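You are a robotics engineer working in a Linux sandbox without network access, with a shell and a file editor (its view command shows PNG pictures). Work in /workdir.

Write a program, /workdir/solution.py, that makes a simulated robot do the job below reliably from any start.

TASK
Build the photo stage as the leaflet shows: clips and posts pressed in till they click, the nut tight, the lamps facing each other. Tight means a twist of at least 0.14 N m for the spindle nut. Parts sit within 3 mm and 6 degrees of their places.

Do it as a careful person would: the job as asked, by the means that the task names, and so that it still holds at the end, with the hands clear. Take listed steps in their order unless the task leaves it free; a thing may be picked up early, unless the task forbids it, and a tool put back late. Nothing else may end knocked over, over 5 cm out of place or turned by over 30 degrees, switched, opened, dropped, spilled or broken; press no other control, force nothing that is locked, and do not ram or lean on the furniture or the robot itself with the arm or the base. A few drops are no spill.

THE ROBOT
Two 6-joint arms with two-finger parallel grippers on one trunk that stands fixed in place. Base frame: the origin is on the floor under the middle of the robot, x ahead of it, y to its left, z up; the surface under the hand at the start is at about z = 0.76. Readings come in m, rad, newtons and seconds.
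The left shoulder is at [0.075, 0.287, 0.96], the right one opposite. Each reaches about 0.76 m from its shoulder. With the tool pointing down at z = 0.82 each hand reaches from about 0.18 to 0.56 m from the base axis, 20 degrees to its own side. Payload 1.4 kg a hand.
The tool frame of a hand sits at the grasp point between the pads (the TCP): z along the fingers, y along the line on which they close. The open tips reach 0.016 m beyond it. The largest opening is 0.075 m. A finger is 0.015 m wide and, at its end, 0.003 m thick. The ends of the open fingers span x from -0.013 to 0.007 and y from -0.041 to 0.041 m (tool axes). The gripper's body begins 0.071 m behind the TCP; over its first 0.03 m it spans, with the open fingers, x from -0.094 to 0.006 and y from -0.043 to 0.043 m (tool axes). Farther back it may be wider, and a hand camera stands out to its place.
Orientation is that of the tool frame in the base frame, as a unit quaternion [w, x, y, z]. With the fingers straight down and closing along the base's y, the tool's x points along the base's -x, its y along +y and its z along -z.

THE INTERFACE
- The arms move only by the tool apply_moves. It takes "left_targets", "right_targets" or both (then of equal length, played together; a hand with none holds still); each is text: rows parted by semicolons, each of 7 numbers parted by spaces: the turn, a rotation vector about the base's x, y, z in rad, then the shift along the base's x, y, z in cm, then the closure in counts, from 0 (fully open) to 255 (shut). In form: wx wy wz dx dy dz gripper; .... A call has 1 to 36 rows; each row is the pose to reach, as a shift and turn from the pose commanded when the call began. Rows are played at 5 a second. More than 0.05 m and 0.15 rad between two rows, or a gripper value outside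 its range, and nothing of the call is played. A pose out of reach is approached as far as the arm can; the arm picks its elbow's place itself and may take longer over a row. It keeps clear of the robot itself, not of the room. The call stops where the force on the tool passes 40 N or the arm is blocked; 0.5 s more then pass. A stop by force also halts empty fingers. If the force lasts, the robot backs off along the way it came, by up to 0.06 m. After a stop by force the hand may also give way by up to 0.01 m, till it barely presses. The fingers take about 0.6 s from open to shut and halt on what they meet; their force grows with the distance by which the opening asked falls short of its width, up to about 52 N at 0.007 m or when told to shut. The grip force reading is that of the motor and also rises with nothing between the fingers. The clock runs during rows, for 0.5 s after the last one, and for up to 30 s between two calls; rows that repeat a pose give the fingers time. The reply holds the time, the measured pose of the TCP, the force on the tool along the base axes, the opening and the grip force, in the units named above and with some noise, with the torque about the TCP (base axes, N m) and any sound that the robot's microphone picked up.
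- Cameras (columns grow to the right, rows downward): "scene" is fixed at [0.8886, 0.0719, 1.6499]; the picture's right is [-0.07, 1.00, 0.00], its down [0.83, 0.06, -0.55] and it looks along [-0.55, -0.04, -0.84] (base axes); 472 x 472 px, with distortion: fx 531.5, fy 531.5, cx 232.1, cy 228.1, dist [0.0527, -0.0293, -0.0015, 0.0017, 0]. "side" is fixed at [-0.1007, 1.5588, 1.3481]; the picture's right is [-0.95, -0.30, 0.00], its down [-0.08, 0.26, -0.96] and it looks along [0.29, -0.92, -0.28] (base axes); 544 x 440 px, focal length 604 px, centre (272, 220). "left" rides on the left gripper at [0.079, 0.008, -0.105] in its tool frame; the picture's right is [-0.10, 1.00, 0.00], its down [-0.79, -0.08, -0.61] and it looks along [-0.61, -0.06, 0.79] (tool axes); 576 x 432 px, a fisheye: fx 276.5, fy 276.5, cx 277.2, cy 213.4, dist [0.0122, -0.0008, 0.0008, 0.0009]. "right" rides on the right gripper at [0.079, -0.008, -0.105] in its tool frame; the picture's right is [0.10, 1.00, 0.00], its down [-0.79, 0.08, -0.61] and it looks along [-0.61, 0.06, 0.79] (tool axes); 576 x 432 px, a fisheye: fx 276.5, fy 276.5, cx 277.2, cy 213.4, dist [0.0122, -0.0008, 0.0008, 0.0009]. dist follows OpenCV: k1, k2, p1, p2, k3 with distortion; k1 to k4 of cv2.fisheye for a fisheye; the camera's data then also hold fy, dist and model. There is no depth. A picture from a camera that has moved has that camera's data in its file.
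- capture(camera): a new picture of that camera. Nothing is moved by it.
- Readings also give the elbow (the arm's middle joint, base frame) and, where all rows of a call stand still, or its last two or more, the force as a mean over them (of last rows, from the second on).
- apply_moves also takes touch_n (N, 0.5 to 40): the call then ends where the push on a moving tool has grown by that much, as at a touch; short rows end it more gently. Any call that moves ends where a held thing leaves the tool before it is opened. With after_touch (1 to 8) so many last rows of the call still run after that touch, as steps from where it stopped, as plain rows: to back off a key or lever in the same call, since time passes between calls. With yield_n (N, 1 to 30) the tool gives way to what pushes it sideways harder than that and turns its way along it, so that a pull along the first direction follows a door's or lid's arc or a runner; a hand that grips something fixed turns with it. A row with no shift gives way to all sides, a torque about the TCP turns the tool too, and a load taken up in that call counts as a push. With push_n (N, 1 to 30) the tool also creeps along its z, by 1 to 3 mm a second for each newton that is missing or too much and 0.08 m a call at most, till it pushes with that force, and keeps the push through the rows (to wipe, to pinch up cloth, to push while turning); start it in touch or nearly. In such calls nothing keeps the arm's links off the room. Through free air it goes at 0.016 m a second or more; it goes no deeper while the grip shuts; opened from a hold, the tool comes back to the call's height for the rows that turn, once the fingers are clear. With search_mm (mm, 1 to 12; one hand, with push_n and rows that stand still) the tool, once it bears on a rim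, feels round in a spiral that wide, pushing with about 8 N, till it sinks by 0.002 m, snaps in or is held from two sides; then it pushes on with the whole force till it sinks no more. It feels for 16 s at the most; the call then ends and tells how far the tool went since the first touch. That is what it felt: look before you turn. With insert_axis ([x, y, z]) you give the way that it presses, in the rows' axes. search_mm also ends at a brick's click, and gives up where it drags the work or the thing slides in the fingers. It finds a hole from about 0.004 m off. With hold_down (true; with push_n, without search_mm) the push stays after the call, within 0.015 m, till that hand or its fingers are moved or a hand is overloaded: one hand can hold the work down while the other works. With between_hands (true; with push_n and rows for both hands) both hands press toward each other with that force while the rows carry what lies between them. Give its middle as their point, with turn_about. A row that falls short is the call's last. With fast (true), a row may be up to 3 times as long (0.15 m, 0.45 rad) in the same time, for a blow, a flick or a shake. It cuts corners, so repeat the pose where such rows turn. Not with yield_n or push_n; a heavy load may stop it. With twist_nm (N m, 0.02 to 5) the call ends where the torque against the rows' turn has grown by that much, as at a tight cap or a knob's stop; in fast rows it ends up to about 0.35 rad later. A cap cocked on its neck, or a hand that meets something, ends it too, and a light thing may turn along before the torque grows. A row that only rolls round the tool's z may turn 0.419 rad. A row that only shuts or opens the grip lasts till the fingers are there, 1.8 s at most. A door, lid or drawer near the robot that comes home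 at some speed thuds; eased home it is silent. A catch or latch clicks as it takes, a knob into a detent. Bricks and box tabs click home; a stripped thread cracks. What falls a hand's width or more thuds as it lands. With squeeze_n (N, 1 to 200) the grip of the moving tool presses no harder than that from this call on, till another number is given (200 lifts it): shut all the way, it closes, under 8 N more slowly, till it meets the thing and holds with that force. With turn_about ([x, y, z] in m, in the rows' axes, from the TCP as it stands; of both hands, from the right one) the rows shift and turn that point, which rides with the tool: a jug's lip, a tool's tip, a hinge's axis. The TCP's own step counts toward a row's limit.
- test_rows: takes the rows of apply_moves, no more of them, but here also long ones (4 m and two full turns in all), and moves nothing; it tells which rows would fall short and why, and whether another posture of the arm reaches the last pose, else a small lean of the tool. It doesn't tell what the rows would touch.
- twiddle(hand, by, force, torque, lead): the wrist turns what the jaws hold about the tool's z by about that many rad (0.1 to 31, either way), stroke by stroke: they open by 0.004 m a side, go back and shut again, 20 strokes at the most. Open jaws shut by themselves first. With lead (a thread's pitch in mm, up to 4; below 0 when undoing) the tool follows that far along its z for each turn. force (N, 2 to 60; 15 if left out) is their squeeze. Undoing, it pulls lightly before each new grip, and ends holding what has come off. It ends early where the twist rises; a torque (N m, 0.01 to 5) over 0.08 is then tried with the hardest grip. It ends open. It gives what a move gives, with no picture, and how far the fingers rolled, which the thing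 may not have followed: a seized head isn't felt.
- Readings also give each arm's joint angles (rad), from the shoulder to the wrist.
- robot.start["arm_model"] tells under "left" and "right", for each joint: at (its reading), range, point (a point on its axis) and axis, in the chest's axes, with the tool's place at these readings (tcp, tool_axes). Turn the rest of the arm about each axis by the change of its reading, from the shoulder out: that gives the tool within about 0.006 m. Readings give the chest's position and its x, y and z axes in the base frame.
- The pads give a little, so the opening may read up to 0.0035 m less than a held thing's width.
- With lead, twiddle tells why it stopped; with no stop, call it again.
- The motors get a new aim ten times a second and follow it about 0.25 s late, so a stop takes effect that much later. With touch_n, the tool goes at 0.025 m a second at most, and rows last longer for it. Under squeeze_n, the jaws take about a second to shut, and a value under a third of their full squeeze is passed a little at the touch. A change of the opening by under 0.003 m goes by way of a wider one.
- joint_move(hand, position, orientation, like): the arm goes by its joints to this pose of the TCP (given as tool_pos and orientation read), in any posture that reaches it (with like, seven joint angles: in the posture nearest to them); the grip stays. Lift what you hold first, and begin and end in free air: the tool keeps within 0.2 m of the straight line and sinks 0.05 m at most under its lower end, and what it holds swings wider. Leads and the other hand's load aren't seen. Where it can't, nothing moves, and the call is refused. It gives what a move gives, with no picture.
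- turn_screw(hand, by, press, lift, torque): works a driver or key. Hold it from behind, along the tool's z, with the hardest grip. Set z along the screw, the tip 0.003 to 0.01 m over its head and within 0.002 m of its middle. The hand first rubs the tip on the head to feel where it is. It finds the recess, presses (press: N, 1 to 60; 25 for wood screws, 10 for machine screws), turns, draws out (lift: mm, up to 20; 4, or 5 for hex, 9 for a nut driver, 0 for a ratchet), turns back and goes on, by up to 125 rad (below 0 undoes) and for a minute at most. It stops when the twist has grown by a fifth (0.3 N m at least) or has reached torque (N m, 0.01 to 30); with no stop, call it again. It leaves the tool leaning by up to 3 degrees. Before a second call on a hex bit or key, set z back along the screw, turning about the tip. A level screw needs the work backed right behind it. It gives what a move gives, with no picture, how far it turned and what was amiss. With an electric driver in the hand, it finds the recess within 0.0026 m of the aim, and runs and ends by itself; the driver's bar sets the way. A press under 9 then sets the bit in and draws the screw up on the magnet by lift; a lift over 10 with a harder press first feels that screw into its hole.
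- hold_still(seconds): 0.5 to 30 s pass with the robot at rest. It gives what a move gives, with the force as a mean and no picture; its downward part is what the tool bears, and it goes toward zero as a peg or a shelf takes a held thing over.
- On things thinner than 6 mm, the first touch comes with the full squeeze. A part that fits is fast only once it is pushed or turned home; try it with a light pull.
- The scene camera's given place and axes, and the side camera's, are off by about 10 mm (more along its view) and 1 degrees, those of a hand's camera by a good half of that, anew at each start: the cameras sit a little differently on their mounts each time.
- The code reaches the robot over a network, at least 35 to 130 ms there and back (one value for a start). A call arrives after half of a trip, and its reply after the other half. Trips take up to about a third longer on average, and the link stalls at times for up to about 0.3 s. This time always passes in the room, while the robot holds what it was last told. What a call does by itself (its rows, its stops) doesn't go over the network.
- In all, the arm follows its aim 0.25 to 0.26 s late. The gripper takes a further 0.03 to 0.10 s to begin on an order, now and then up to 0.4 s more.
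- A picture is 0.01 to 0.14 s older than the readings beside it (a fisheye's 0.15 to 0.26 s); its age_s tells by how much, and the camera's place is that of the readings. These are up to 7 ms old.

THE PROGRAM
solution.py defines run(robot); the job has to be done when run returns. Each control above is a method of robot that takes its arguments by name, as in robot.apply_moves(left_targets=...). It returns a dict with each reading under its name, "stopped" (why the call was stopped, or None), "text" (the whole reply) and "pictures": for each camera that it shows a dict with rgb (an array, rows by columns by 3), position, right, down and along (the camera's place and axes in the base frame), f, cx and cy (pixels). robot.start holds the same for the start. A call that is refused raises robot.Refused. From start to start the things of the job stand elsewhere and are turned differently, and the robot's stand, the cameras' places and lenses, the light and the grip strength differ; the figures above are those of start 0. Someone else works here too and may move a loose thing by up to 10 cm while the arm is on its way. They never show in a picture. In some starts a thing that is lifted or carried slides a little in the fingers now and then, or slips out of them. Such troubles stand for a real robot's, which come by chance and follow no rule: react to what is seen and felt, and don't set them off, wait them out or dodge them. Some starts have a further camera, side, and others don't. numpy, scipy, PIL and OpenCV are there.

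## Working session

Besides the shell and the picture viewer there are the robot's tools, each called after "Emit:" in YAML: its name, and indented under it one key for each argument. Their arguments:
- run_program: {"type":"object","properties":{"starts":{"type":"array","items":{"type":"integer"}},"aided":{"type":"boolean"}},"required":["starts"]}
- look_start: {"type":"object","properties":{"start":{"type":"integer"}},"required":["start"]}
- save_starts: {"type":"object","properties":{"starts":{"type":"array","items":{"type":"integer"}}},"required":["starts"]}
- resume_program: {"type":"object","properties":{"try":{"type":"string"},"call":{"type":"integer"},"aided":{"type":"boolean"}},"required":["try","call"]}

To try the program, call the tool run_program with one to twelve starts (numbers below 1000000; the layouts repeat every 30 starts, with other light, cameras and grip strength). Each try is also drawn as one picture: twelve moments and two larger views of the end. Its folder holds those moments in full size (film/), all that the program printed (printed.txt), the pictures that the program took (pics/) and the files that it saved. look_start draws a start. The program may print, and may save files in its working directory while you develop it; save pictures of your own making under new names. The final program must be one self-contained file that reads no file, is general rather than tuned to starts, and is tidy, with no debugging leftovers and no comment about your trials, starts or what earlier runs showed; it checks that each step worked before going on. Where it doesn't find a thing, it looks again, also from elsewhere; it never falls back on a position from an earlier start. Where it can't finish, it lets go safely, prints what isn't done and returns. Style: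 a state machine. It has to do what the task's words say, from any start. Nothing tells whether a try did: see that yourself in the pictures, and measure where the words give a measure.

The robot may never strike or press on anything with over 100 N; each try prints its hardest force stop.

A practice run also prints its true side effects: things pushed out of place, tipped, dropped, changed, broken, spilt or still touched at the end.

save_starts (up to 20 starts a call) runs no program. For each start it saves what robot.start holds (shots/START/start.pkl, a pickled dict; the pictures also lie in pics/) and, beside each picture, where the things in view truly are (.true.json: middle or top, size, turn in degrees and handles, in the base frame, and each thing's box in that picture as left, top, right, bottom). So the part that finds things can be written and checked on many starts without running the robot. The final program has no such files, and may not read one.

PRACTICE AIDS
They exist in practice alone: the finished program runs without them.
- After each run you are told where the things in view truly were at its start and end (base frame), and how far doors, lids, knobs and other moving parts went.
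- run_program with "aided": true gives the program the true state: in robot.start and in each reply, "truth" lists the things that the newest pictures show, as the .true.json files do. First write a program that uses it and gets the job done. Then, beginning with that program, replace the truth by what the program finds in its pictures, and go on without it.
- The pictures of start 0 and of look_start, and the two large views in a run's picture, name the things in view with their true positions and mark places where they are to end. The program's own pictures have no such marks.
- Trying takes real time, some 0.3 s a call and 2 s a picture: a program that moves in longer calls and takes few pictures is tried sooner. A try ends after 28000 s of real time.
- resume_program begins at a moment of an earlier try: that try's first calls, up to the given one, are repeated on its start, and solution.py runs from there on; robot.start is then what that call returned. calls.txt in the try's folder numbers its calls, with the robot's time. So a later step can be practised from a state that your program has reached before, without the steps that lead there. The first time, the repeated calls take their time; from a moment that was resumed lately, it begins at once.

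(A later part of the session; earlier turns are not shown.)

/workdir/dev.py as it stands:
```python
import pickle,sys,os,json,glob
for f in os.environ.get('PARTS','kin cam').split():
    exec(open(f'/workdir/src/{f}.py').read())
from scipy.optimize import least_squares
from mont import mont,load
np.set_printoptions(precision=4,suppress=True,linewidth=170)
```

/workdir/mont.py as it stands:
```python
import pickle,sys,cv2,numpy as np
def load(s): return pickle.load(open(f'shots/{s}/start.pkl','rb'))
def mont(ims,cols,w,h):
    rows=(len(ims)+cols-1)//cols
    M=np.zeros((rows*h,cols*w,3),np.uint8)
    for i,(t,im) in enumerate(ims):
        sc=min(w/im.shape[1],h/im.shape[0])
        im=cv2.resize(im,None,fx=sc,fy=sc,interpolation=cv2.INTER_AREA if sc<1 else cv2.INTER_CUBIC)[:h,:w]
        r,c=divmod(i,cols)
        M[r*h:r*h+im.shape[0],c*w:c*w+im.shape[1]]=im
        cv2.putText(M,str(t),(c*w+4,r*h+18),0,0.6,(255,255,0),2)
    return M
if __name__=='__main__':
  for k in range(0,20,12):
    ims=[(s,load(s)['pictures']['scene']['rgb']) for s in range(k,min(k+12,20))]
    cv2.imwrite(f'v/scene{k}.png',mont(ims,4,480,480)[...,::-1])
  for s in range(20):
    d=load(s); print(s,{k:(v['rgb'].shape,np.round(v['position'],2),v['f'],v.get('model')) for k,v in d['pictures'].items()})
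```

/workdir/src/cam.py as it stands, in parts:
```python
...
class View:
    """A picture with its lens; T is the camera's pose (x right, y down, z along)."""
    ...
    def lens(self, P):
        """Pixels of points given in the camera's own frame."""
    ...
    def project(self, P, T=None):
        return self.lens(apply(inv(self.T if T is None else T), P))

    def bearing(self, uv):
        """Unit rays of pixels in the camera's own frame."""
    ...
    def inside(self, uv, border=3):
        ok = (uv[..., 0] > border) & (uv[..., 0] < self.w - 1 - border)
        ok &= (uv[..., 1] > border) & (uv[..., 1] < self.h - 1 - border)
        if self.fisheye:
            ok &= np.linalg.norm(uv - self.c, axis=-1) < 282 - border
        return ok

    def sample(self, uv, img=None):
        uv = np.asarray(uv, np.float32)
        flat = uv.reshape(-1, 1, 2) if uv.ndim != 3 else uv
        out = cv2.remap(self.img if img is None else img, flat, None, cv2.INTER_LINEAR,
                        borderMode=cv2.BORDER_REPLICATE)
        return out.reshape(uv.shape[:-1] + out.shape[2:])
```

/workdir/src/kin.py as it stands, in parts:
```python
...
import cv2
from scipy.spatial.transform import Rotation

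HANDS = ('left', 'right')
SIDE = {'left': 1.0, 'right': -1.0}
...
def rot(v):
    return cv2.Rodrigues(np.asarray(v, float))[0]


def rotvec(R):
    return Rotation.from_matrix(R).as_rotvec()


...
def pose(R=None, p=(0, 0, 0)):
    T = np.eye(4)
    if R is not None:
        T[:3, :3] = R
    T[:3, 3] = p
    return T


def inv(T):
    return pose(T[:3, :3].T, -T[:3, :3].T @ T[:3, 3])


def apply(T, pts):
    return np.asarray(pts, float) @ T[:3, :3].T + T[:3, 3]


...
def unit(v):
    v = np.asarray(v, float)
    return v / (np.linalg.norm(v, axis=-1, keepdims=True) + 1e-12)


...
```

View /workdir/v/a.png

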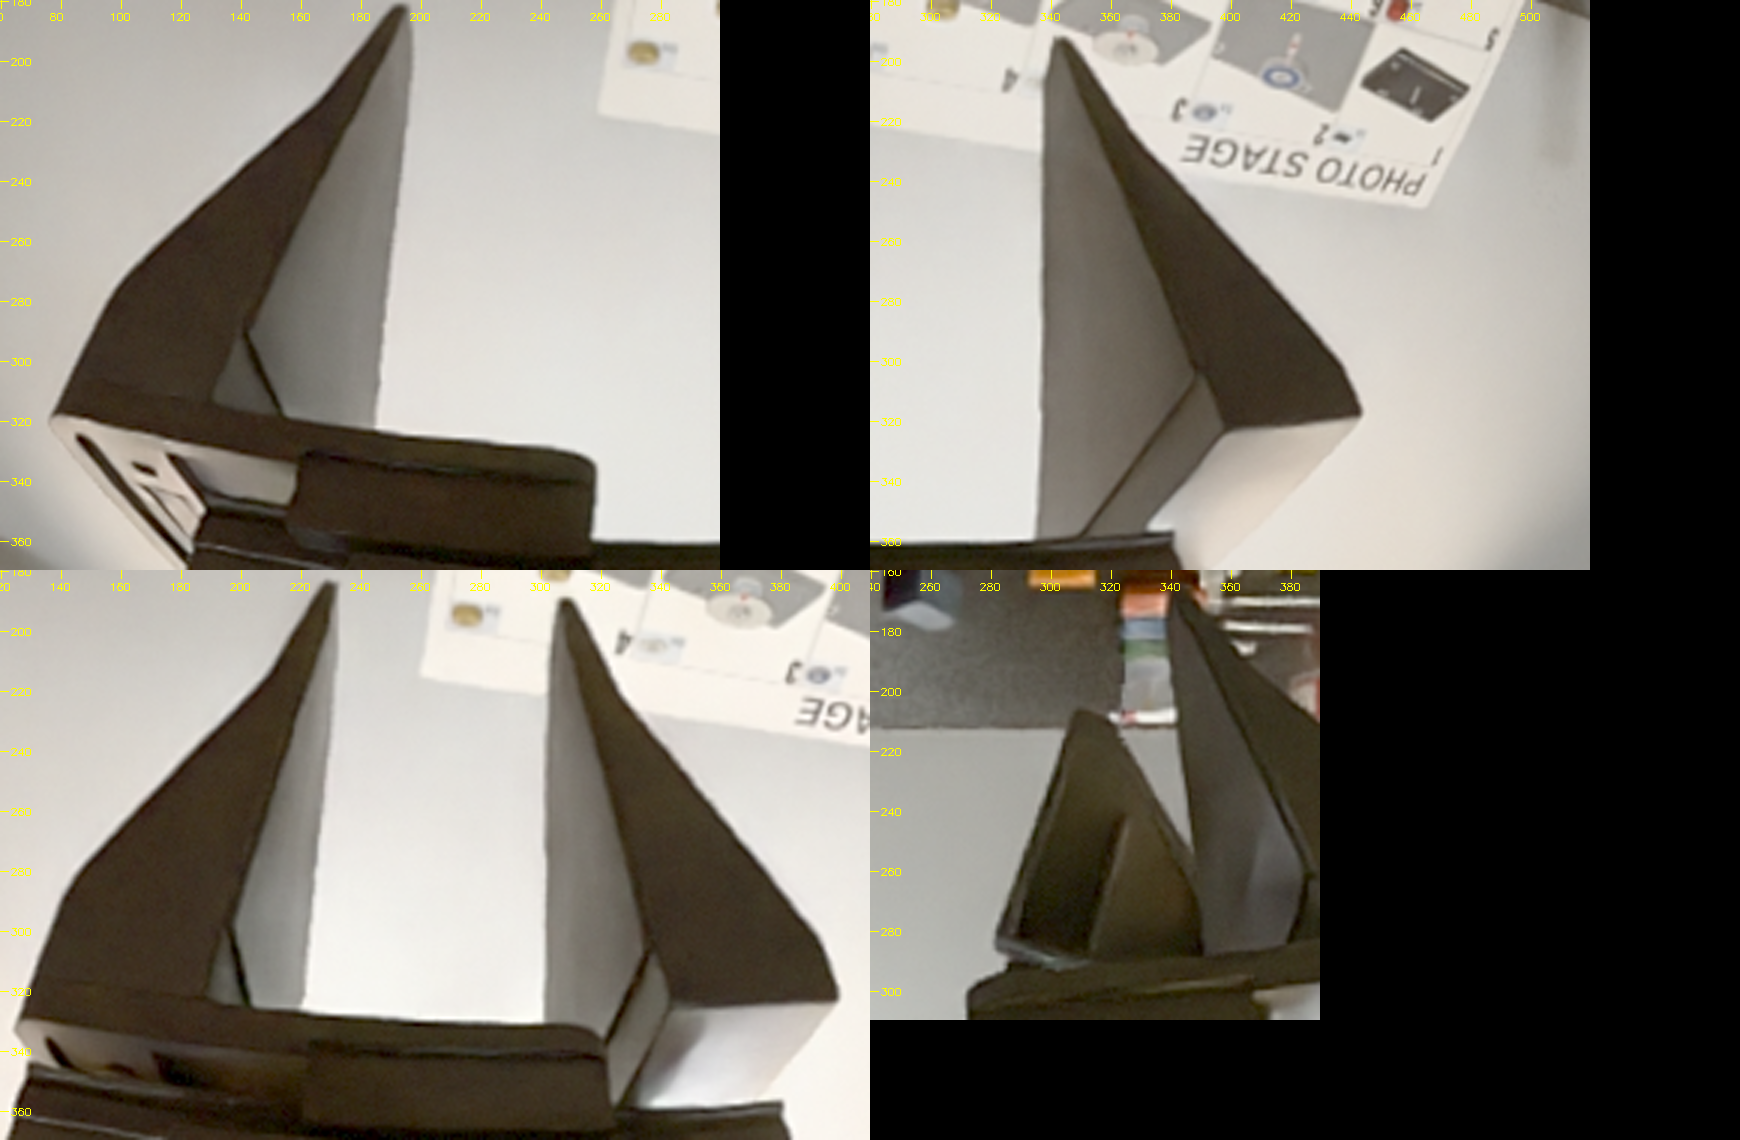

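```bash
cd /workdir; cat > src/fit.py <<'E'


# ---------------------------------------------------------------- shapes and their outlines

# name: (usual colour, direction in colour space that tells it from an unknown ground)
PAINTS = {
    'white': ((215, 208, 195), (1, 1, 1)), 'black': ((12, 10, 8), (-1, -1, -1)),
    'finger': ((38, 34, 30), (-1, -1, -1)), 'plate': ((85, 82, 80), None),
    'steel': ((140, 135, 128), None), 'slate': ((55, 56, 62), None), 'wood': ((170, 125, 75), None),
    'yellow': ((190, 155, 20), (1, 1, -2)), 'brass': ((150, 115, 40), (1, 0.6, -1.6)),
    'red': ((175, 35, 25), (2, -1, -1)), 'orange': ((215, 100, 20), (1, -0.2, -0.8)),
    'blue': ((40, 75, 160), (-1, -0.3, 1.3)), 'green': ((30, 95, 35), (-1, 2, -1)),
    'lens': ((150, 125, 75), None),
}
PAINT_NAMES = list(PAINTS)
PAINT_RGB = np.array([p[0] for p in PAINTS.values()], float)
PAINT_AXIS = unit([p[1] or (0, 0, 0) for p in PAINTS.values()])


class Hull:
    """A convex solid; lengths are given in mm."""

    def __init__(self, paint, corners, edges=()):
        self.paint = PAINT_NAMES.index(paint)
        self.corners = np.array(corners, float) / 1000
        self.planes = np.unique(ConvexHull(self.corners).equations.round(7), axis=0)
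        self.edges = edges
        self.middle = (self.corners.min(0) + self.corners.max(0)) / 2
        self.size = np.linalg.norm(self.corners - self.middle, axis=1).max()

    def hit(self, o, d):
        n, off = self.planes[:, :3], self.planes[:, 3]
        slope = d @ n.T
        t = -(o @ n.T + off) / np.where(np.abs(slope) < 1e-12, 1e-12, slope)
        enter = np.where(slope < 0, t, -np.inf)
        near, far = enter.max(1), np.where(slope >= 0, t, np.inf).min(1)
        return np.where((near < far) & (near > 0), near, np.inf), n[enter.argmax(1)]

    def lines(self, eye, step):
        return [segment(self.corners[a], self.corners[b], step) for a, b in self.edges]

    def depth(self, P):
        return (P @ self.planes[:, :3].T + self.planes[:, 3]).max(-1)


class Disc:
    """An upright cylinder; lengths are given in mm."""

    def __init__(self, paint, r, z0, z1, at=(0, 0)):
        self.paint = PAINT_NAMES.index(paint)
        self.r, self.z0, self.z1, self.at = r / 1000, z0 / 1000, z1 / 1000, np.array(at) / 1000
        self.middle = np.r_[self.at, (self.z0 + self.z1) / 2]
        self.size = np.hypot(self.r, (self.z1 - self.z0) / 2)

    def hit(self, o, d):
        c = o[:2] - self.at
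        a, b = (d[:, :2] ** 2).sum(1) + 1e-12, d[:, :2] @ c
        disc = b * b - a * (c @ c - self.r ** 2)
        root = np.sqrt(np.maximum(disc, 0))
        dz = np.where(np.abs(d[:, 2]) < 1e-12, 1e-12, d[:, 2])
        t0, t1 = (self.z0 - o[2]) / dz, (self.z1 - o[2]) / dz
        wall, cap = (-b - root) / a, np.minimum(t0, t1)
        near, far = np.maximum(wall, cap), np.minimum((-b + root) / a, np.maximum(t0, t1))
        n = np.zeros_like(d)
        n[:, :2] = (c + d[:, :2] * near[:, None]) / self.r * (wall > cap)[:, None]
        n[:, 2] = -np.sign(dz) * (wall <= cap)
        return np.where((disc > 0) & (near < far) & (near > 0), near, np.inf), n

    def lines(self, eye, step):
        a = np.linspace(0, 2 * np.pi, max(12, int(2 * np.pi * self.r / step)), endpoint=False)
        ring, along = np.c_[np.cos(a), np.sin(a), 0 * a], np.c_[-np.sin(a), np.cos(a), 0 * a]
        out = [(ring * self.r + np.r_[self.at, self.z1], along)]
        if self.z1 - self.z0 > 0.001:
            out.append((ring * self.r + np.r_[self.at, self.z0], along))
            c = eye[:2] - self.at
            if np.linalg.norm(c) > self.r:
                for s in (-1, 1):
                    b = np.arctan2(c[1], c[0]) + s * np.arccos(self.r / np.linalg.norm(c))
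                    p = self.at + self.r * np.array([np.cos(b), np.sin(b)])
                    out.append(segment(np.r_[p, self.z0], np.r_[p, self.z1], step))
        return out

    def depth(self, P):
        side = np.linalg.norm(P[..., :2] - self.at, axis=-1) - self.r
        return np.maximum(side, np.maximum(self.z0 - P[..., 2], P[..., 2] - self.z1))


def segment(a, b, step):
    length = np.linalg.norm(b - a)
    n = int(length / step + 0.3)
    s = (np.arange(n) + 1.0) / (n + 1)
    return a + s[:, None] * (b - a), np.tile((b - a) / length, (n, 1))


def box(paint, xs, ys, zs, drawn=True):
    corners = [(x, y, z) for z in zs for y in ys for x in xs]
    edges = [(a, a + k) for a in range(8) for k in (1, 2, 4) if not a & k]
    thin = [k for k, v in zip((1, 2, 4), (xs, ys, zs)) if abs(v[1] - v[0]) < 1]
    edges = [(a, b) for a, b in edges if all(a & b & k for k in thin)]
    return Hull(paint, corners, edges if drawn else ())


def cast(bodies, eye, rays):
    """Distance, paint, normal and body of what the rays meet first; a body is (solids, pose)."""
    n = len(rays)
    dist, paint, normal, which = np.full(n, np.inf), np.full(n, -1), np.zeros((n, 3)), np.full(n, -1)
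    for i, (solids, T) in enumerate(bodies):
        o, d = apply(inv(T), eye), rays @ T[:3, :3]
        for s in solids:
            c = s.middle - o
            near = np.flatnonzero(c @ c - (d @ c) ** 2 < s.size ** 2)
            if len(near):
                t, nrm = s.hit(o, d[near])
                first = t < dist[near]
                k = near[first]
                dist[k], paint[k], normal[k], which[k] = t[first], s.paint, nrm[first] @ T[:3, :3].T, i
    return dist, paint, normal, which


class Outline:
    """Points on the edges of a shape that a camera sees, and the colour step to be expected at each."""

    def __init__(self, view, cam, solids, T, others=(), spacing=2.5, limit=420):
        eye = apply(inv(T), cam[:3, 3])
        step = spacing * max(np.linalg.norm(eye - solids[0].middle), 0.06) / view.f[0]
        lines = [line for s in solids for line in s.lines(eye, step)]
        self.P, self.D = (np.concatenate([line[i] for line in lines]) for i in (0, 1))
        self.axis = np.zeros_like(self.P)
        self.weight = np.ones(len(self.P))
        self.view, self.cam = view, cam
        self.keep(view.inside(self.at(T)[0], 5))
        if not len(self.P):
            return
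        uv, n = self.at(T)
        reach = np.linalg.norm(self.P - eye, axis=1)
        offsets = np.array([-0.4, 0.4, -2.5, 2.5])[:, None, None]
        rays = view.bearing((uv + offsets * n).reshape(-1, 2)) @ cam[:3, :3].T
        dist, paint, normal, which = (v.reshape((4, len(uv)) + v.shape[1:])
                                      for v in cast([(solids, T)] + list(others), cam[:3, 3], rays))
        seen = (dist[:2].min(0) > reach - 0.002) & (which[:2] == 0).any(0)
        seen &= ~((which[2:] > 0) & (dist[2:] < reach - 0.002)).any(0)
        turn = (normal[0] * normal[1]).sum(1)
        with np.errstate(invalid='ignore'):
            crease = (paint[0] == paint[1]) & ((turn < 0.6) | (np.abs(dist[0] - dist[1]) > 0.005) & (turn < 0.9))
        a, b = paint[0], paint[1]
        both = (a >= 0) & (b >= 0)
        contrast = PAINT_RGB[b] - PAINT_RGB[a]
        lone = PAINT_AXIS[b] * (b >= 0)[:, None] - PAINT_AXIS[a] * (a >= 0)[:, None]
        sure = both & (np.linalg.norm(contrast, axis=1) > 110)
        self.axis = np.where(sure[:, None], unit(contrast), unit(lone))
        self.weight = np.where(crease, 0.4, 1.0)
        self.keep(seen & (crease | (a != b)))
        if len(self.P) > limit:
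            self.keep(np.linspace(0, len(self.P) - 1, limit).astype(int))

    def keep(self, k):
        self.P, self.D, self.axis, self.weight = self.P[k], self.D[k], self.axis[k], self.weight[k]

    def at(self, T):
        """Pixels and picture normals of the points."""
        M = inv(self.cam) @ T
        uv = self.view.lens(apply(M, self.P))
        d = unit(self.view.lens(apply(M, self.P + 1e-4 * self.D)) - uv)
        return uv, np.c_[-d[:, 1], d[:, 0]]

    def slopes(self, T):
        """Pixel shifts for a turn about the shape's origin and for a shift."""
        uv = self.at(T)[0]
        return np.stack([(self.view.project(apply(nudged(T, e), self.P), self.cam) - uv) / 1e-5
                         for e in np.eye(6) * 1e-5], -1)

    def strength(self, g):
        """How well colour gradients (..., point, colour) agree with the expected steps."""
        signed = np.abs(self.axis).sum(1) > 0
        return np.where(signed, (g * self.axis).sum(-1), 0.8 * np.linalg.norm(g, axis=-1))


def nudged(T, e):
    return pose(rot(e[:3]) @ T[:3, :3], T[:3, 3] + e[3:])


def offset(A, B):
    """The nudge that takes pose B to pose A."""
    return np.r_[rotvec(A[:3, :3] @ B[:3, :3].T), A[:3, 3] - B[:3, 3]]


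def spread(tilt, turn, level, height):
    """A covariance of nudges from standard deviations in degrees and mm."""
    return np.diag(np.r_[np.radians([tilt, tilt, turn]), np.array([level, level, height]) / 1000] ** 2)


def gradients(view):
    if not hasattr(view, 'slope'):
        smooth = cv2.GaussianBlur(view.img, (0, 0), 0.8)
        level = cv2.GaussianBlur(view.img.max(2), (0, 0), 2.0)[..., None] + 20
        view.slope = [cv2.Sobel(smooth, cv2.CV_32F, dx, 1 - dx) / (8 * level) for dx in (1, 0)]
    return view.slope


def edge_score(s):
    return s / (np.abs(s) + 0.05)


def sweep(line, T, cov, tries=2500):
    """The pose within the spread at which the outline lies best on the picture's edges, and its score."""
    few = line.__class__.__new__(line.__class__)
    few.__dict__.update(line.__dict__)
    few.keep(np.linspace(0, len(line.P) - 1, min(len(line.P), 140)).astype(int))
    uv, n = few.at(T)
    J = few.slopes(T)
    w, V = np.linalg.eigh(cov)
    root = V * np.sqrt(np.maximum(w, 0))
    A = J @ root
    w, V = np.linalg.eigh(np.einsum('nia,nib->ab', A, A) / len(uv))
    pixels, V = np.sqrt(np.maximum(w[::-1][:4], 1e-9)), V[:, ::-1][:, :4]
    pitch = 1.3
    while np.prod(2 * np.floor(2.5 * pixels / pitch) + 1) > tries:
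        pitch *= 1.08
    axes = [np.arange(-k, k + 1) * pitch / p for p, k in zip(pixels, np.floor(2.5 * pixels / pitch))]
    grid = np.stack(np.meshgrid(*axes), -1).reshape(-1, 4)
    steps = grid @ (root @ V).T
    at = uv + np.einsum('nia,ka->kni', J, steps)
    gx, gy = (line.view.sample(at, g) for g in gradients(line.view))
    score = edge_score(few.strength(gx * n[:, :1] + gy * n[:, 1:])) @ few.weight / few.weight.sum()
    best = np.argmax(score - 0.006 * (grid ** 2).sum(1))
    return nudged(T, steps[best]), score[best]


def find_edges(line, T, reach):
    """Along each normal: the offset of the nearest fitting edge, and its strength."""
    uv, n = line.at(T)
    t = np.arange(-reach - 2.0, reach + 2.01, 0.5)
    at = uv + t[:, None, None] * n
    side = np.c_[n[:, 1], -n[:, 0]] * 0.8
    profile = sum(line.view.sample(at + k * side) for k in (-1, 0, 1)) / 3
    g = (profile[3:-1] - profile[1:-3]) * 0.34 + (profile[4:] - profile[:-4]) * 0.33
    s = line.strength(g) / (profile.max(2).mean(0) + 20)
    t = t[2:-2]
    peak = (s[1:-1] >= s[:-2]) & (s[1:-1] > s[2:])
    k = 1 + np.argmax(np.where(peak, s[1:-1], 0) * np.exp(-0.5 * (t[1:-1, None] / (0.7 * reach)) ** 2), axis=0)
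    i = np.arange(len(uv))
    a, b, c = s[k - 1, i], s[k, i], s[k + 1, i]
    found = peak[k - 1, i] & (b > 0.012)
    return t[k] + np.clip(0.25 * (a - c) / np.minimum(a - 2 * b + c, -1e-9), -0.5, 0.5), b * found


class Match:
    """A fitted pose, the information that the picture gave on it, and how well the outline is borne out."""

    def __init__(self, T, info=None, quality=0.0, count=0, score=0.0, line=None):
        self.T, self.quality, self.count, self.score, self.line = T, quality, count, score, line
        self.info = np.zeros((6, 6)) if info is None else info
        self.pull = np.zeros(6)


def fit(view, cam, solids, T0, cov, others=(), start=None, search=True, outline=Outline):
    """Fits a shape's outline to a picture, beginning at T0 with the spread cov."""
    T = T0 if start is None else start
    prior = np.linalg.inv(cov + 1e-12 * np.eye(6))
    line = outline(view, cam, solids, T, others)
    if len(line.P) < 10:
        return Match(T)
    if search:
        T = sweep(line, T, cov)[0]
    for i, reach in enumerate((4, 3, 3, 2, 2, 2)):
        if i in (0, 3):
            line = outline(view, cam, solids, T, others)
            if len(line.P) < 10:
                return Match(T)
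        d, s = find_edges(line, T, reach)
        J = np.einsum('ni,nia->na', line.at(T)[1], line.slopes(T))
        base = line.weight * np.minimum(s / 0.08, 1) / 0.35 ** 2 / np.sqrt(max(1, len(d) / 12))
        e, away = np.zeros(6), offset(T, T0)
        for _ in range(5):
            w = base / (1 + ((d - J @ e) / (0.3 * reach)) ** 2) ** 2
            info = (J * w[:, None]).T @ J
            e = np.linalg.solve(info + prior, J.T @ (w * d) - prior @ away)
        T = nudged(T, e)
    left = d - J @ e
    good = (s > 0.02) & (np.abs(left) < 1.0)
    match = Match(T, info, good @ line.weight / line.weight.sum(), int(good.sum()),
                  (edge_score(s) * np.exp(-0.5 * (left / 0.8) ** 2)) @ line.weight / line.weight.sum(), line)
    match.pull = J.T @ (w * left)
    return match
E
sed -i 's/^from scipy.spatial.transform import Rotation/from scipy.spatial import ConvexHull\nfrom scipy.spatial.transform import Rotation/' src/kin.py
cat >> dev.py <<'E'
def draw(view,line,T,sc=3,box=None,gam=0.7,pad=25):
    uv,n=line.at(T); d,s=find_edges(line,T,2)
    if box is None:
        lo=np.maximum(uv.min(0)-pad,0).astype(int); hi=np.minimum(uv.max(0)+pad,[view.w,view.h]).astype(int)
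    else: lo=np.array(box[:2]);hi=lo+box[2:]
    im=(((view.rgb[lo[1]:hi[1],lo[0]:hi[0]]/255.)**gam)*255).astype(np.uint8)
    im=cv2.resize(im,None,fx=sc,fy=sc,interpolation=cv2.INTER_CUBIC)
    for p,dd,ss in zip(uv,d,s):
        c=(0,255,0) if ss>0.02 and abs(dd)<1 else (255,0,255)
        q=((p-lo+.5)*sc-.5)
        cv2.circle(im,tuple((q*16).astype(int)),16,c,-1,cv2.LINE_AA,4)
    return im
def save(name,ims,cols=4,w=480,h=360):
    cv2.imwrite(f'/workdir/v/{name}.png',mont([(t,np.ascontiguousarray(i)) for t,i in ims],cols,w,h)[...,::-1])
E
sed -i "s/'kin cam'/'kin cam fit'/" dev.py
cat > g5.py <<'E'
from dev import *
# finger lines: fit the model and the mounts together
data=[]
for s in (7,2,9,3):
    log=[e for e in pickle.load(open(f'runs/006_start{s}/log.pkl','rb')) if e['kind']=='pic']
    for e in log[:3]: data.append(((s,'right'),View(e['pic']),e['w']['right']))
    for e in log[3:]: data.append(((s,'left'),View(e['pic']),e['w']['left']))
for s in range(40):
    d=load(s)
    for h in HANDS: data.append(((s,h),View(d['pictures'][h]),0.075))
def nominal(h):
    s=SIDE[h]; u,_,vt=np.linalg.svd(np.array([[-.0975*s,.9952,0],[-.7868,-.0770*s,-.6123],[-.6093,-.0597*s,.7907]]).T)
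    return pose(u@vt,[0.079,0.0077*s,-0.1046])
# params mm: back edge x at z=6,-45 ; outer edge (x,y) at z=14,-6 | -12,-46 ; tip z ; front x
p=np.array([-10,-46, 5,3.2, 5,7, 5,9, 5,23, 16,0.],float)
def segs(p,w,sg):
    S=[((p[0],0,6),(p[1],p[11],-45),1,14),((p[2],p[3],14),(p[4],p[5],-4),-1,9),((p[6],p[7],-14),(p[8],p[9],-44),-1,16),((p[2],1.0,p[10]),(p[2],2.0,p[10]),-1,2)]
    P=[];D=[];K=[]
    for k,(a,b,side,n) in enumerate(S):
        a=np.array(a)/1000+[0,w/2,0];b=np.array(b)/1000+[0,w/2,0];a[1]*=sg;b[1]*=sg
        if k==0 and w<0.02: continue
        if k==3: side=1
        u=np.linspace(0,1,n)[:,None];P.append(a+u*(b-a));D.append(np.tile(unit(b-a)*side*sg,(n,1)));K+=[k]*n
    return np.concatenate(P),np.concatenate(D),np.array(K)
class FO(Outline):
    def __init__(s,view,cam,solids,T,others=()):
        p,w=solids; a=segs(p,w,1);b=segs(p,w,-1)
        s.P=np.r_[a[0],b[0]];s.D=np.r_[a[1],b[1]];s.K=np.r_[a[2],b[2]];s.axis=np.tile(unit([1,1,1]),(len(s.P),1));s.weight=np.ones(len(s.P));s.view=view;s.cam=cam
if __name__=='__main__':
  ims=[]
  for key,v,w in data[:4]:
    m=fit(v,nominal(key[1]),(p,w),np.eye(4),spread(.6,.6,4,4),outline=FO); print(key,m.quality,offset(m.T,np.eye(4)))
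    ims.append((key,draw(v,m.line,m.T)))
  save('a',ims,2,900,450)
E
python3 g5.py
```

```text
(7, 'right') 0.926829268292683 [ 0.0138  0.0172 -0.0051 -0.0013 -0.0042  0.0009]
(7, 'right') 0.7317073170731707 [ 0.0118  0.0141  0.002  -0.0016 -0.0041  0.0002]
(7, 'right') 0.7592592592592593 [ 0.0109 -0.0025 -0.0018 -0.0073 -0.0039  0.0029]
(7, 'left') 0.7560975609756098 [-0.0026  0.0125  0.0036  0.003  -0.0037  0.012 ]
```

View /workdir/v/a.png

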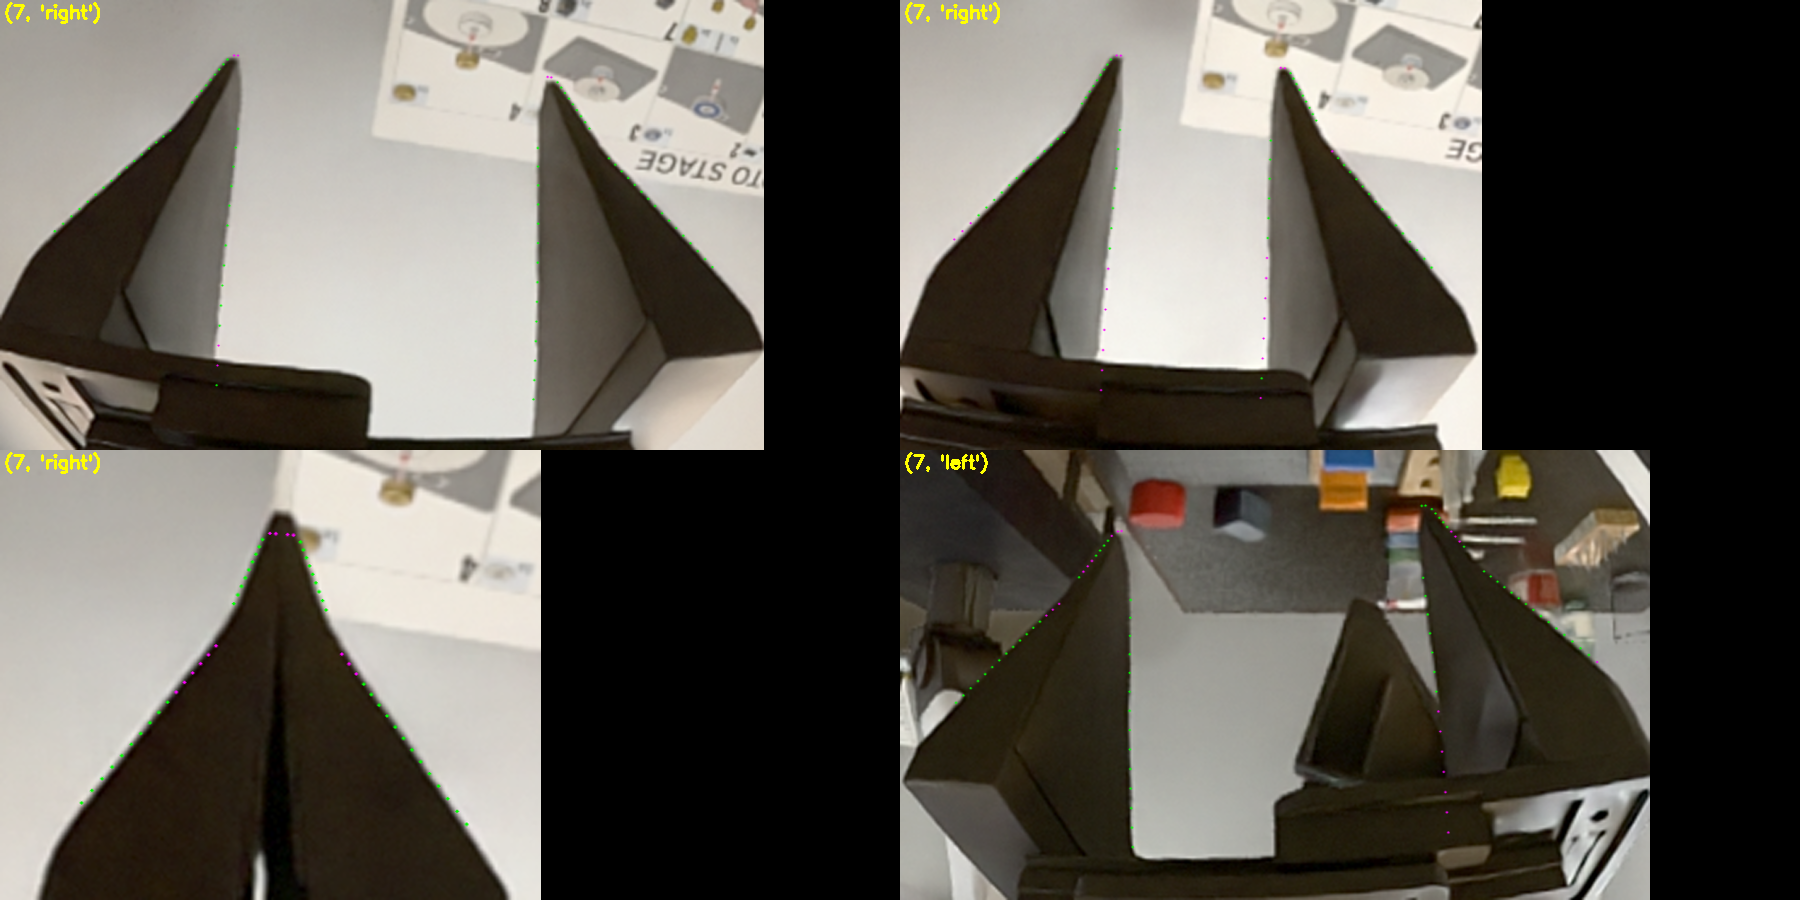

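```bash
cd /workdir; cat > g6.py <<'E'
from g5 import *
import g5
p=np.array([-10,-40, 5,3.2, 5,7, 5,9, 5,23, 16,0., 5,27.5, 5,29.5, 0,5, -71,-70],float)
def segs(p,w,sg):
    S=[((p[0],p[16],4),(p[1],p[11],-36),1,14),((p[2],p[3],13),(p[4],p[5],-2),-1,9),((p[6],p[7],-14),(p[8],p[9],-44),-1,16),((p[17],1.0,p[10]),(p[17],2.0,p[10]),1,3),((p[12],p[13],-55),(p[14],p[15],-61),-1,5)]
    P=[];D=[];K=[]
    for k,(a,b,side,n) in enumerate(S):
        a=np.array(a)/1000+[0,w/2,0];b=np.array(b)/1000+[0,w/2,0];a[1]*=sg;b[1]*=sg
        if k==0 and w<0.02: continue
        u=np.linspace(0,1,n)[:,None];P.append(a+u*(b-a));D.append(np.tile(unit(b-a)*side*sg,(n,1)));K+=[k]*n
    return np.concatenate(P),np.concatenate(D),np.array(K)
g5.segs=segs
keys=sorted({d[0] for d in data})
X={k:np.zeros(6) for k in keys}
cov=spread(.6,.6,3.5,3.5)
for key,v,w in data[::-1]:
    if w>0.07:
        m=fit(v,nominal(key[1]),(p,w),np.eye(4),cov,outline=FO)
        if m.quality>0.6: X[key]=offset(m.T,np.eye(4))
p0=p.copy()
def camof(h,x):
    N=nominal(h); return pose(rot(x[:3])@N[:3,:3],N[:3,3]+x[3:])
for k in keys: 
    C=inv(nudged(np.eye(4),X[k]))@nominal(k[1]); X[k]=offset(C,nominal(k[1]))
ps=np.array([np.radians(.5)]*3+[.003]*3)
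for it in range(14):
    n=len(p)+6*len(keys);H=np.zeros((n,n));g=np.zeros(n);used=0;rs=[]
    for j,(key,v,w) in enumerate(data):
        L=FO(v,camof(key[1],X[key]),(p,w),None); I=np.eye(4)
        d,s=find_edges(L,I,4 if it<6 else 2); uv,nn=L.at(I)
        if np.mean((s>0.06)&(np.abs(d)<2))<0.55: continue
        used+=1
        ki=keys.index(key);idx=np.r_[np.arange(len(p)),len(p)+6*ki+np.arange(6)]
        J=[]
        for a in range(len(p)):
            q=p.copy();q[a]+=.01;J.append(((FO(v,L.cam,(q,w),None).at(I)[0]-uv)*nn).sum(1)/.01)
        for a in range(6):
            x=X[key].copy();x[a]+=1e-5;J.append(((FO(v,camof(key[1],x),(p,w),None).at(I)[0]-uv)*nn).sum(1)/1e-5)
        J=np.array(J).T;wt=(s>0.05)/(1+(d/(1.5 if it<6 else .5))**2)**2/.3**2*(1 if j<20 else .3)
        H[np.ix_(idx,idx)]+=(J*wt[:,None]).T@J;g[idx]+=J.T@(wt*d); rs.append(np.median(np.abs(d[s>.05])))
    pr=np.r_[np.ones(len(p))/10**2,np.tile(1/ps**2,len(keys))]; pr[10]=1/.3**2; pr[16]=1/.3**2
    cur=np.r_[p-p0,np.concatenate([X[k] for k in keys])]
    e=np.linalg.solve(H+np.diag(pr),g-pr*cur);p+=e[:len(p)]
    for i,k in enumerate(keys): X[k]=X[k]+e[len(p)+6*i:len(p)+6*i+6]
print(used,np.mean(rs),p.round(2)); C=np.linalg.inv(H+np.diag(pr)); print(np.sqrt(np.diag(C))[:len(p)].round(2))
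A=np.array([X[k] for i,k in enumerate(keys) if H[len(p)+6*i,len(p)+6*i]>0])*([57.3]*3+[1000]*3)
print(len(A),A.mean(0),A.std(0)); 
for k in [(7,'right'),(2,'right'),(9,'right'),(3,'right')]:
    i=len(p)+6*keys.index(k); print(X[k]*([57.3]*3+[1000]*3),np.sqrt(np.diag(np.linalg.inv((H+np.diag(pr))[i:i+6,i:i+6])))*([57.3]*3+[1000]*3))
ims=[]
for key,v,w in data[:4]:
    L=FO(v,camof(key[1],X[key]),(p,w),None); ims.append((key,draw(v,L,np.eye(4))))
save('a',ims,2,700,350)
pickle.dump((p,X),open('g6.pkl','wb'))
E
python3 g6.py
```

```text
65 0.17873958685680572 [-15.36 -51.11   7.02   3.11   6.9    5.86   7.09   8.53   7.04  21.08  15.97   2.33  10.47  21.03  -5.6   38.78   0.     8.68 -71.   -70.  ]
[ 0.61  0.62  0.46  0.13  0.45  0.12  0.44  0.2   0.44  0.21  0.3   0.07  1.38  1.43  1.92  1.99  0.07  0.55 10.   10.  ]
51 [-0.0013 -0.0012  0.0874  0.0174 -0.0234 -0.0057] [0.2637 0.2479 0.2765 3.9975 3.1208 5.5171]
[-0.6074  0.4067  0.506   1.041   3.9227  1.9004] [0.0397 0.0581 0.058  0.0953 0.1506 0.1257]
[ 0.2838  0.5022  0.2552  4.4313 -1.5521  2.5972] [0.0389 0.0644 0.0604 0.1055 0.1529 0.1319]
[-0.4288  0.0262  0.3506 -4.5687 -8.6158  6.4613] [0.0381 0.0527 0.0546 0.0836 0.1352 0.1148]
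[ 0.0767 -0.1242  0.0896 -5.0049  3.3828 -2.681 ] [0.0432 0.0589 0.0626 0.0989 0.1631 0.1277]
```

View /workdir/v/a.png

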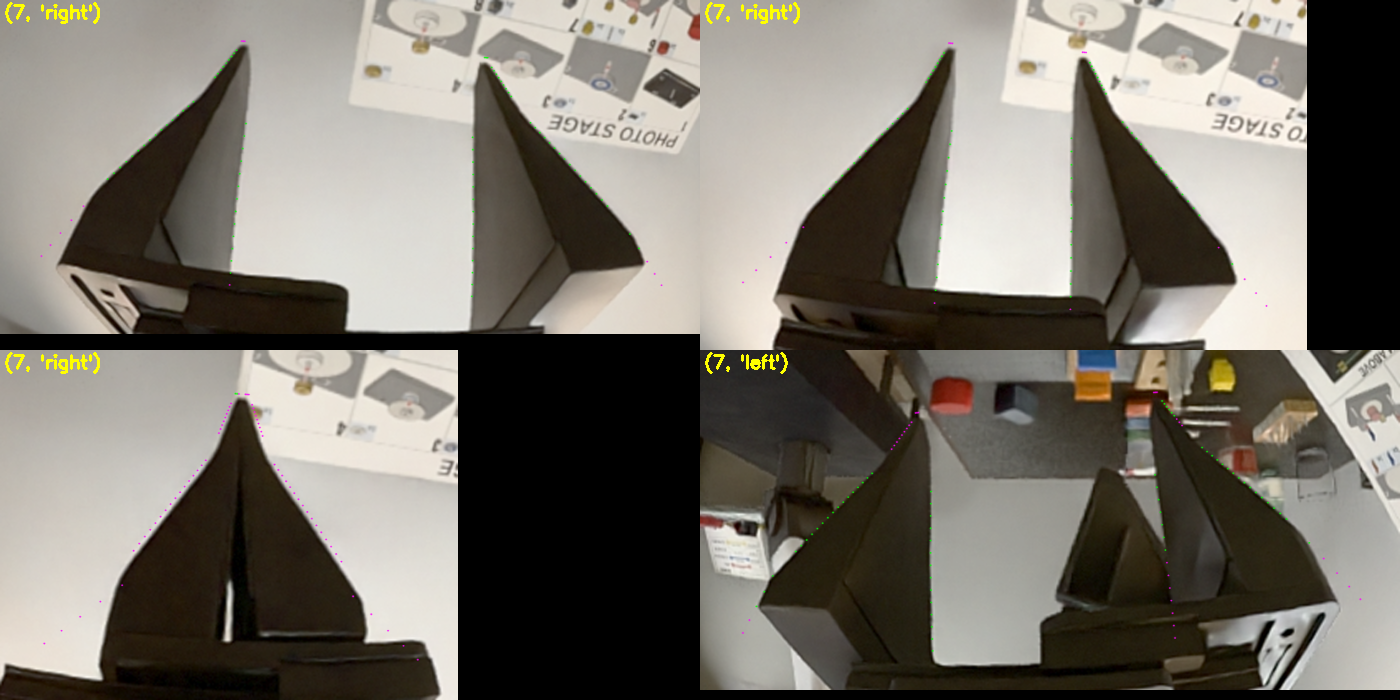

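```bash
cd /workdir; sed -i 's/^p=np.array.*/p=np.array([-15,-51, 7,3.1, 7,5.9, 7,8.5, 7,21, 15.5,2.3, 7,24.5, 7,25.5, 0,6, -71,-70],float)/; s/(p\[17\],2.0,p\[10\]),1,3)/(p[17],2.0,p[10]),-1,3)/; s/pr\[16\]=1\/.3\*\*2/pr[12]=pr[14]=1/; s/^keys=sorted/data=[d for d in data if d[2]>0.02]\nkeys=sorted/; s/for key,v,w in data\[:4\]/for key,v,w in data[:2]/; s/1 if j<20/1 if j<16/' g6.py; python3 g6.py
```

```text
89 0.19674220834325634 [-15.93 -51.4    6.21   3.14   6.04   5.94   6.33   8.57   6.3   21.14  15.65   2.27   9.12  22.     9.11  22.06  -0.03   6.3  -71.   -70.  ]
[ 0.49  0.49  0.35  0.11  0.34  0.1   0.33  0.16  0.33  0.18  0.28  0.06  0.34  0.13  0.34  0.14  0.06  0.41 10.   10.  ]
73 [-0.0672 -0.0188 -0.0312 -0.5168  0.1606 -0.2057] [0.3431 0.3104 0.3579 4.4665 3.2689 5.4545]
[-0.5909  0.3877  0.4848  0.2874  3.9111  2.0599] [0.0361 0.0508 0.0512 0.0775 0.1286 0.1271]
[ 0.2606  0.5028  0.1886  3.6451 -1.7199  2.7036] [0.04   0.0535 0.056  0.0811 0.1459 0.1358]
[-0.4821 -0.0568  0.2417 -5.2169 -8.8929  6.5215] [0.0374 0.0473 0.0497 0.0746 0.1245 0.116 ]
[ 0.0354 -0.192   0.0275 -5.6338  3.2034 -2.6163] [0.036  0.0467 0.0509 0.0698 0.1266 0.1271]
```

View /workdir/v/a.png

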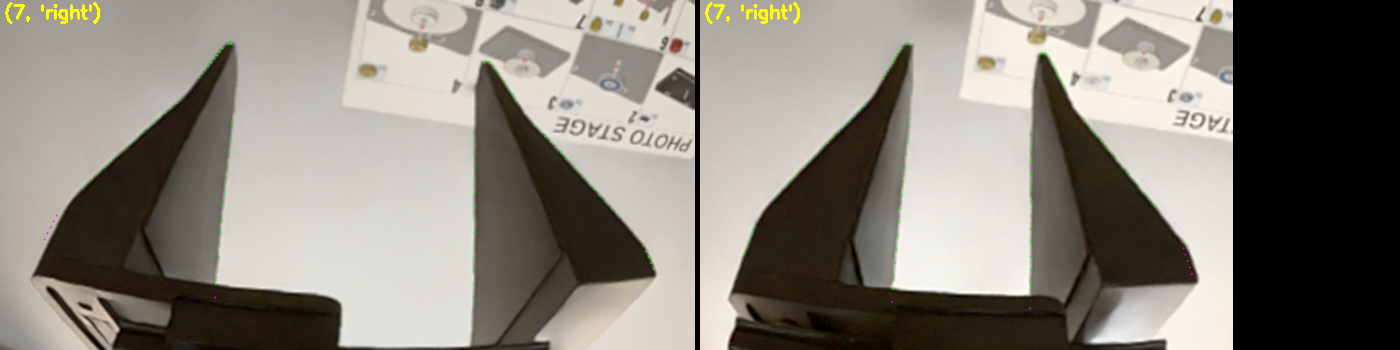

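```bash
cd /workdir; cat >> dev.py <<'E'
def paramfit(make,p,obs,sig,cov=None,iters=4,verbose=True):
    """obs: list of [view,cam,T,others]; poses refined in place"""
    p=np.array(p,float);p0=p.copy();sig=np.array(sig,float)*np.ones(len(p));cov=spread(1,1,2,2) if cov is None else cov
    for it in range(iters):
        H=np.diag(1/sig**2);g=(p0-p)/sig**2;S=make(p);Q=[]
        Sp=[make(p+np.eye(len(p))[a]*1e-3) for a in range(len(p))]
        for o in obs:
            v,cam,T,others=o[:4]
            m=fit(v,cam,S,o[4] if len(o)>4 else T,cov,others,start=T,search=False)
            if m.line is None: continue
            o[2]=T=m.T;L=m.line;Q.append(m.quality)
            L=Outline(v,cam,S,T,others,limit=1500)
            eye=apply(inv(T),cam[:3,3]);step=2.5*max(np.linalg.norm(eye-S[0].middle),.06)/v.f[0]
            allP=lambda S:np.concatenate([l[0] for s in S for l in s.lines(eye,step)])
            A=allP(S);idx=np.array([np.abs(A-q).sum(1).argmin() for q in L.P])
            uv,n=L.at(T);d,s=find_edges(L,T,3 if it<2 else 2)
            Jp=[]
            for a in range(len(p)):
                B=allP(Sp[a])
                Jp.append(((v.project(apply(T,B[idx]),cam)-uv)*n).sum(1)/1e-3 if len(B)==len(A) else np.zeros(len(idx)))
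            Jp=np.array(Jp).T;Jx=np.einsum('ni,nia->na',n,L.slopes(T))
            w=L.weight*np.minimum(s/.08,1)/(1+(d/(1.5 if it<2 else .7))**2)**2/.35**2
            Hxx=(Jx*w[:,None]).T@Jx+np.linalg.inv(cov);Hpx=(Jp*w[:,None]).T@Jx;K=Hpx@np.linalg.inv(Hxx)
            H+=(Jp*w[:,None]).T@Jp-K@Hpx.T;g+=Jp.T@(w*d)-K@(Jx.T@(w*d))
        p+=np.linalg.solve(H,g)
    if verbose: print('p',p.round(2),'\nsd',np.sqrt(np.diag(np.linalg.inv(H))).round(2),'q',np.round(Q,2))
    return p
E
cat > src/parts.py <<'E'


# ---------------------------------------------------------------- the gripper

def finger_solids(width):
    half = width * 500
    side = [(6.3, 0, 16), (-6, 0, 16), (6.3, 2.6, 16), (-6, 2.6, 16), (6.3, 8.5, -14), (6.3, 2, -50),
            (6.3, 25, -50), (6.3, 26, -70), (6.3, 4, -70), (-75, 4, -62), (-75, 20, -70)]
    fingers = [Hull('finger', [(x, s * (half + y), z) for x, y, z in side]) for s in (-1, 1)]
    return fingers + [box('finger', (-94, 8), (-46, 46), (-170, -68), drawn=False)]


class FingerOutline(Outline):
    """The edges of the fingers, which the hand's own camera always sees from the same side."""
    EDGES = [((-15.9, 0, 4), (-46.1, 1.93, -30), 1, 16), ((6.2, 3.14, 13), (6.05, 5.94, -2), -1, 9),
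             ((6.33, 8.57, -14), (6.3, 21.14, -44), -1, 18), ((6.3, 1, 15.65), (6.3, 2, 15.65), -1, 3)]

    def __init__(self, view, cam, width, T, others=()):
        P, D = [], []
        for s in (-1, 1):
            for a, b, way, n in self.EDGES:
                a, b = (np.array(v) / 1000 * [1, s, 1] + [0, s * width / 2, 0] for v in (a, b))
                P.append(np.linspace(a, b, n))
                D.append(np.tile(unit(b - a) * way * s, (n, 1)))
        self.P, self.D = np.concatenate(P), np.concatenate(D)
        self.axis, self.weight = np.tile(unit([1, 1, 1]), (len(self.P), 1)), np.ones(len(self.P))
        self.view, self.cam = view, cam
E
sed -i "s/'kin cam fit'/'kin cam fit parts'/" dev.py
cat >> dev.py <<'E'
def nominal(h):
    s=SIDE[h]; u,_,vt=np.linalg.svd(np.array([[-.0975*s,.9952,0],[-.7868,-.0770*s,-.6123],[-.6093,-.0597*s,.7907]]).T)
    return pose(u@vt,[0.079,0.0077*s,-0.1046])
E
cat > g7.py <<'E'
from dev import *
log=[e for e in pickle.load(open('runs/005_start0/log.pkl','rb')) if e['kind']=='pic']
x,obs,Ts=pickle.load(open('g1.pkl','rb'))
def make(p):
    S=[box('plate',(-85,85),(-120,120),(-p[0],0)),Disc('steel',p[1],0,p[2],(p[3],0))]
    for s in(-1,1):
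        S+=[Disc('white',p[4],0,.05,(p[5],s*p[6])),Disc('black',p[7],0,.1,(p[5],s*p[6])),
            box('white',(p[8]-p[10],p[8]+p[10]),(s*p[9]-p[11],s*p[9]+p[11]),(0,.05)),box('black',(p[8]-p[12],p[8]+p[12]),(s*p[9]-p[13],s*p[9]+p[13]),(0,.1))]
    return S
p=[18,4,41,-12,9.5,-45,100.5,5.5,66.5,56.2,10,12.5,5.5,8.5]
O=[]
for i,T in Ts:
    v=View(log[i]['pic']); h=log[i]['hand']
    O.append([v,T,pose(None,[.492-.0026,.05,.784]),[(finger_solids(0),T@inv(nominal(h)))]])
p=paramfit(make,p,O,3,iters=6)
save('a',[(i,draw(o[0],Outline(o[0],o[1],make(p),o[2],o[3]),o[2],sc=3,pad=10)) for i,o in enumerate(O) if i in(0,2,4,11)],2,900,600)
E
python3 g7.py
```

```text
p [ 22.02   3.66  36.63 -11.81   9.39 -45.05 100.71   5.31  66.44  56.36   9.83  12.46   5.14   8.51] 
sd [0.09 0.03 0.11 0.08 0.02 0.03 0.02 0.02 0.03 0.02 0.02 0.02 0.03 0.03] q [0.94 0.9  0.87 0.9  0.83 0.89 0.91 0.91 0.86 0.93 0.82 0.96 0.96 0.91 0.82]
```

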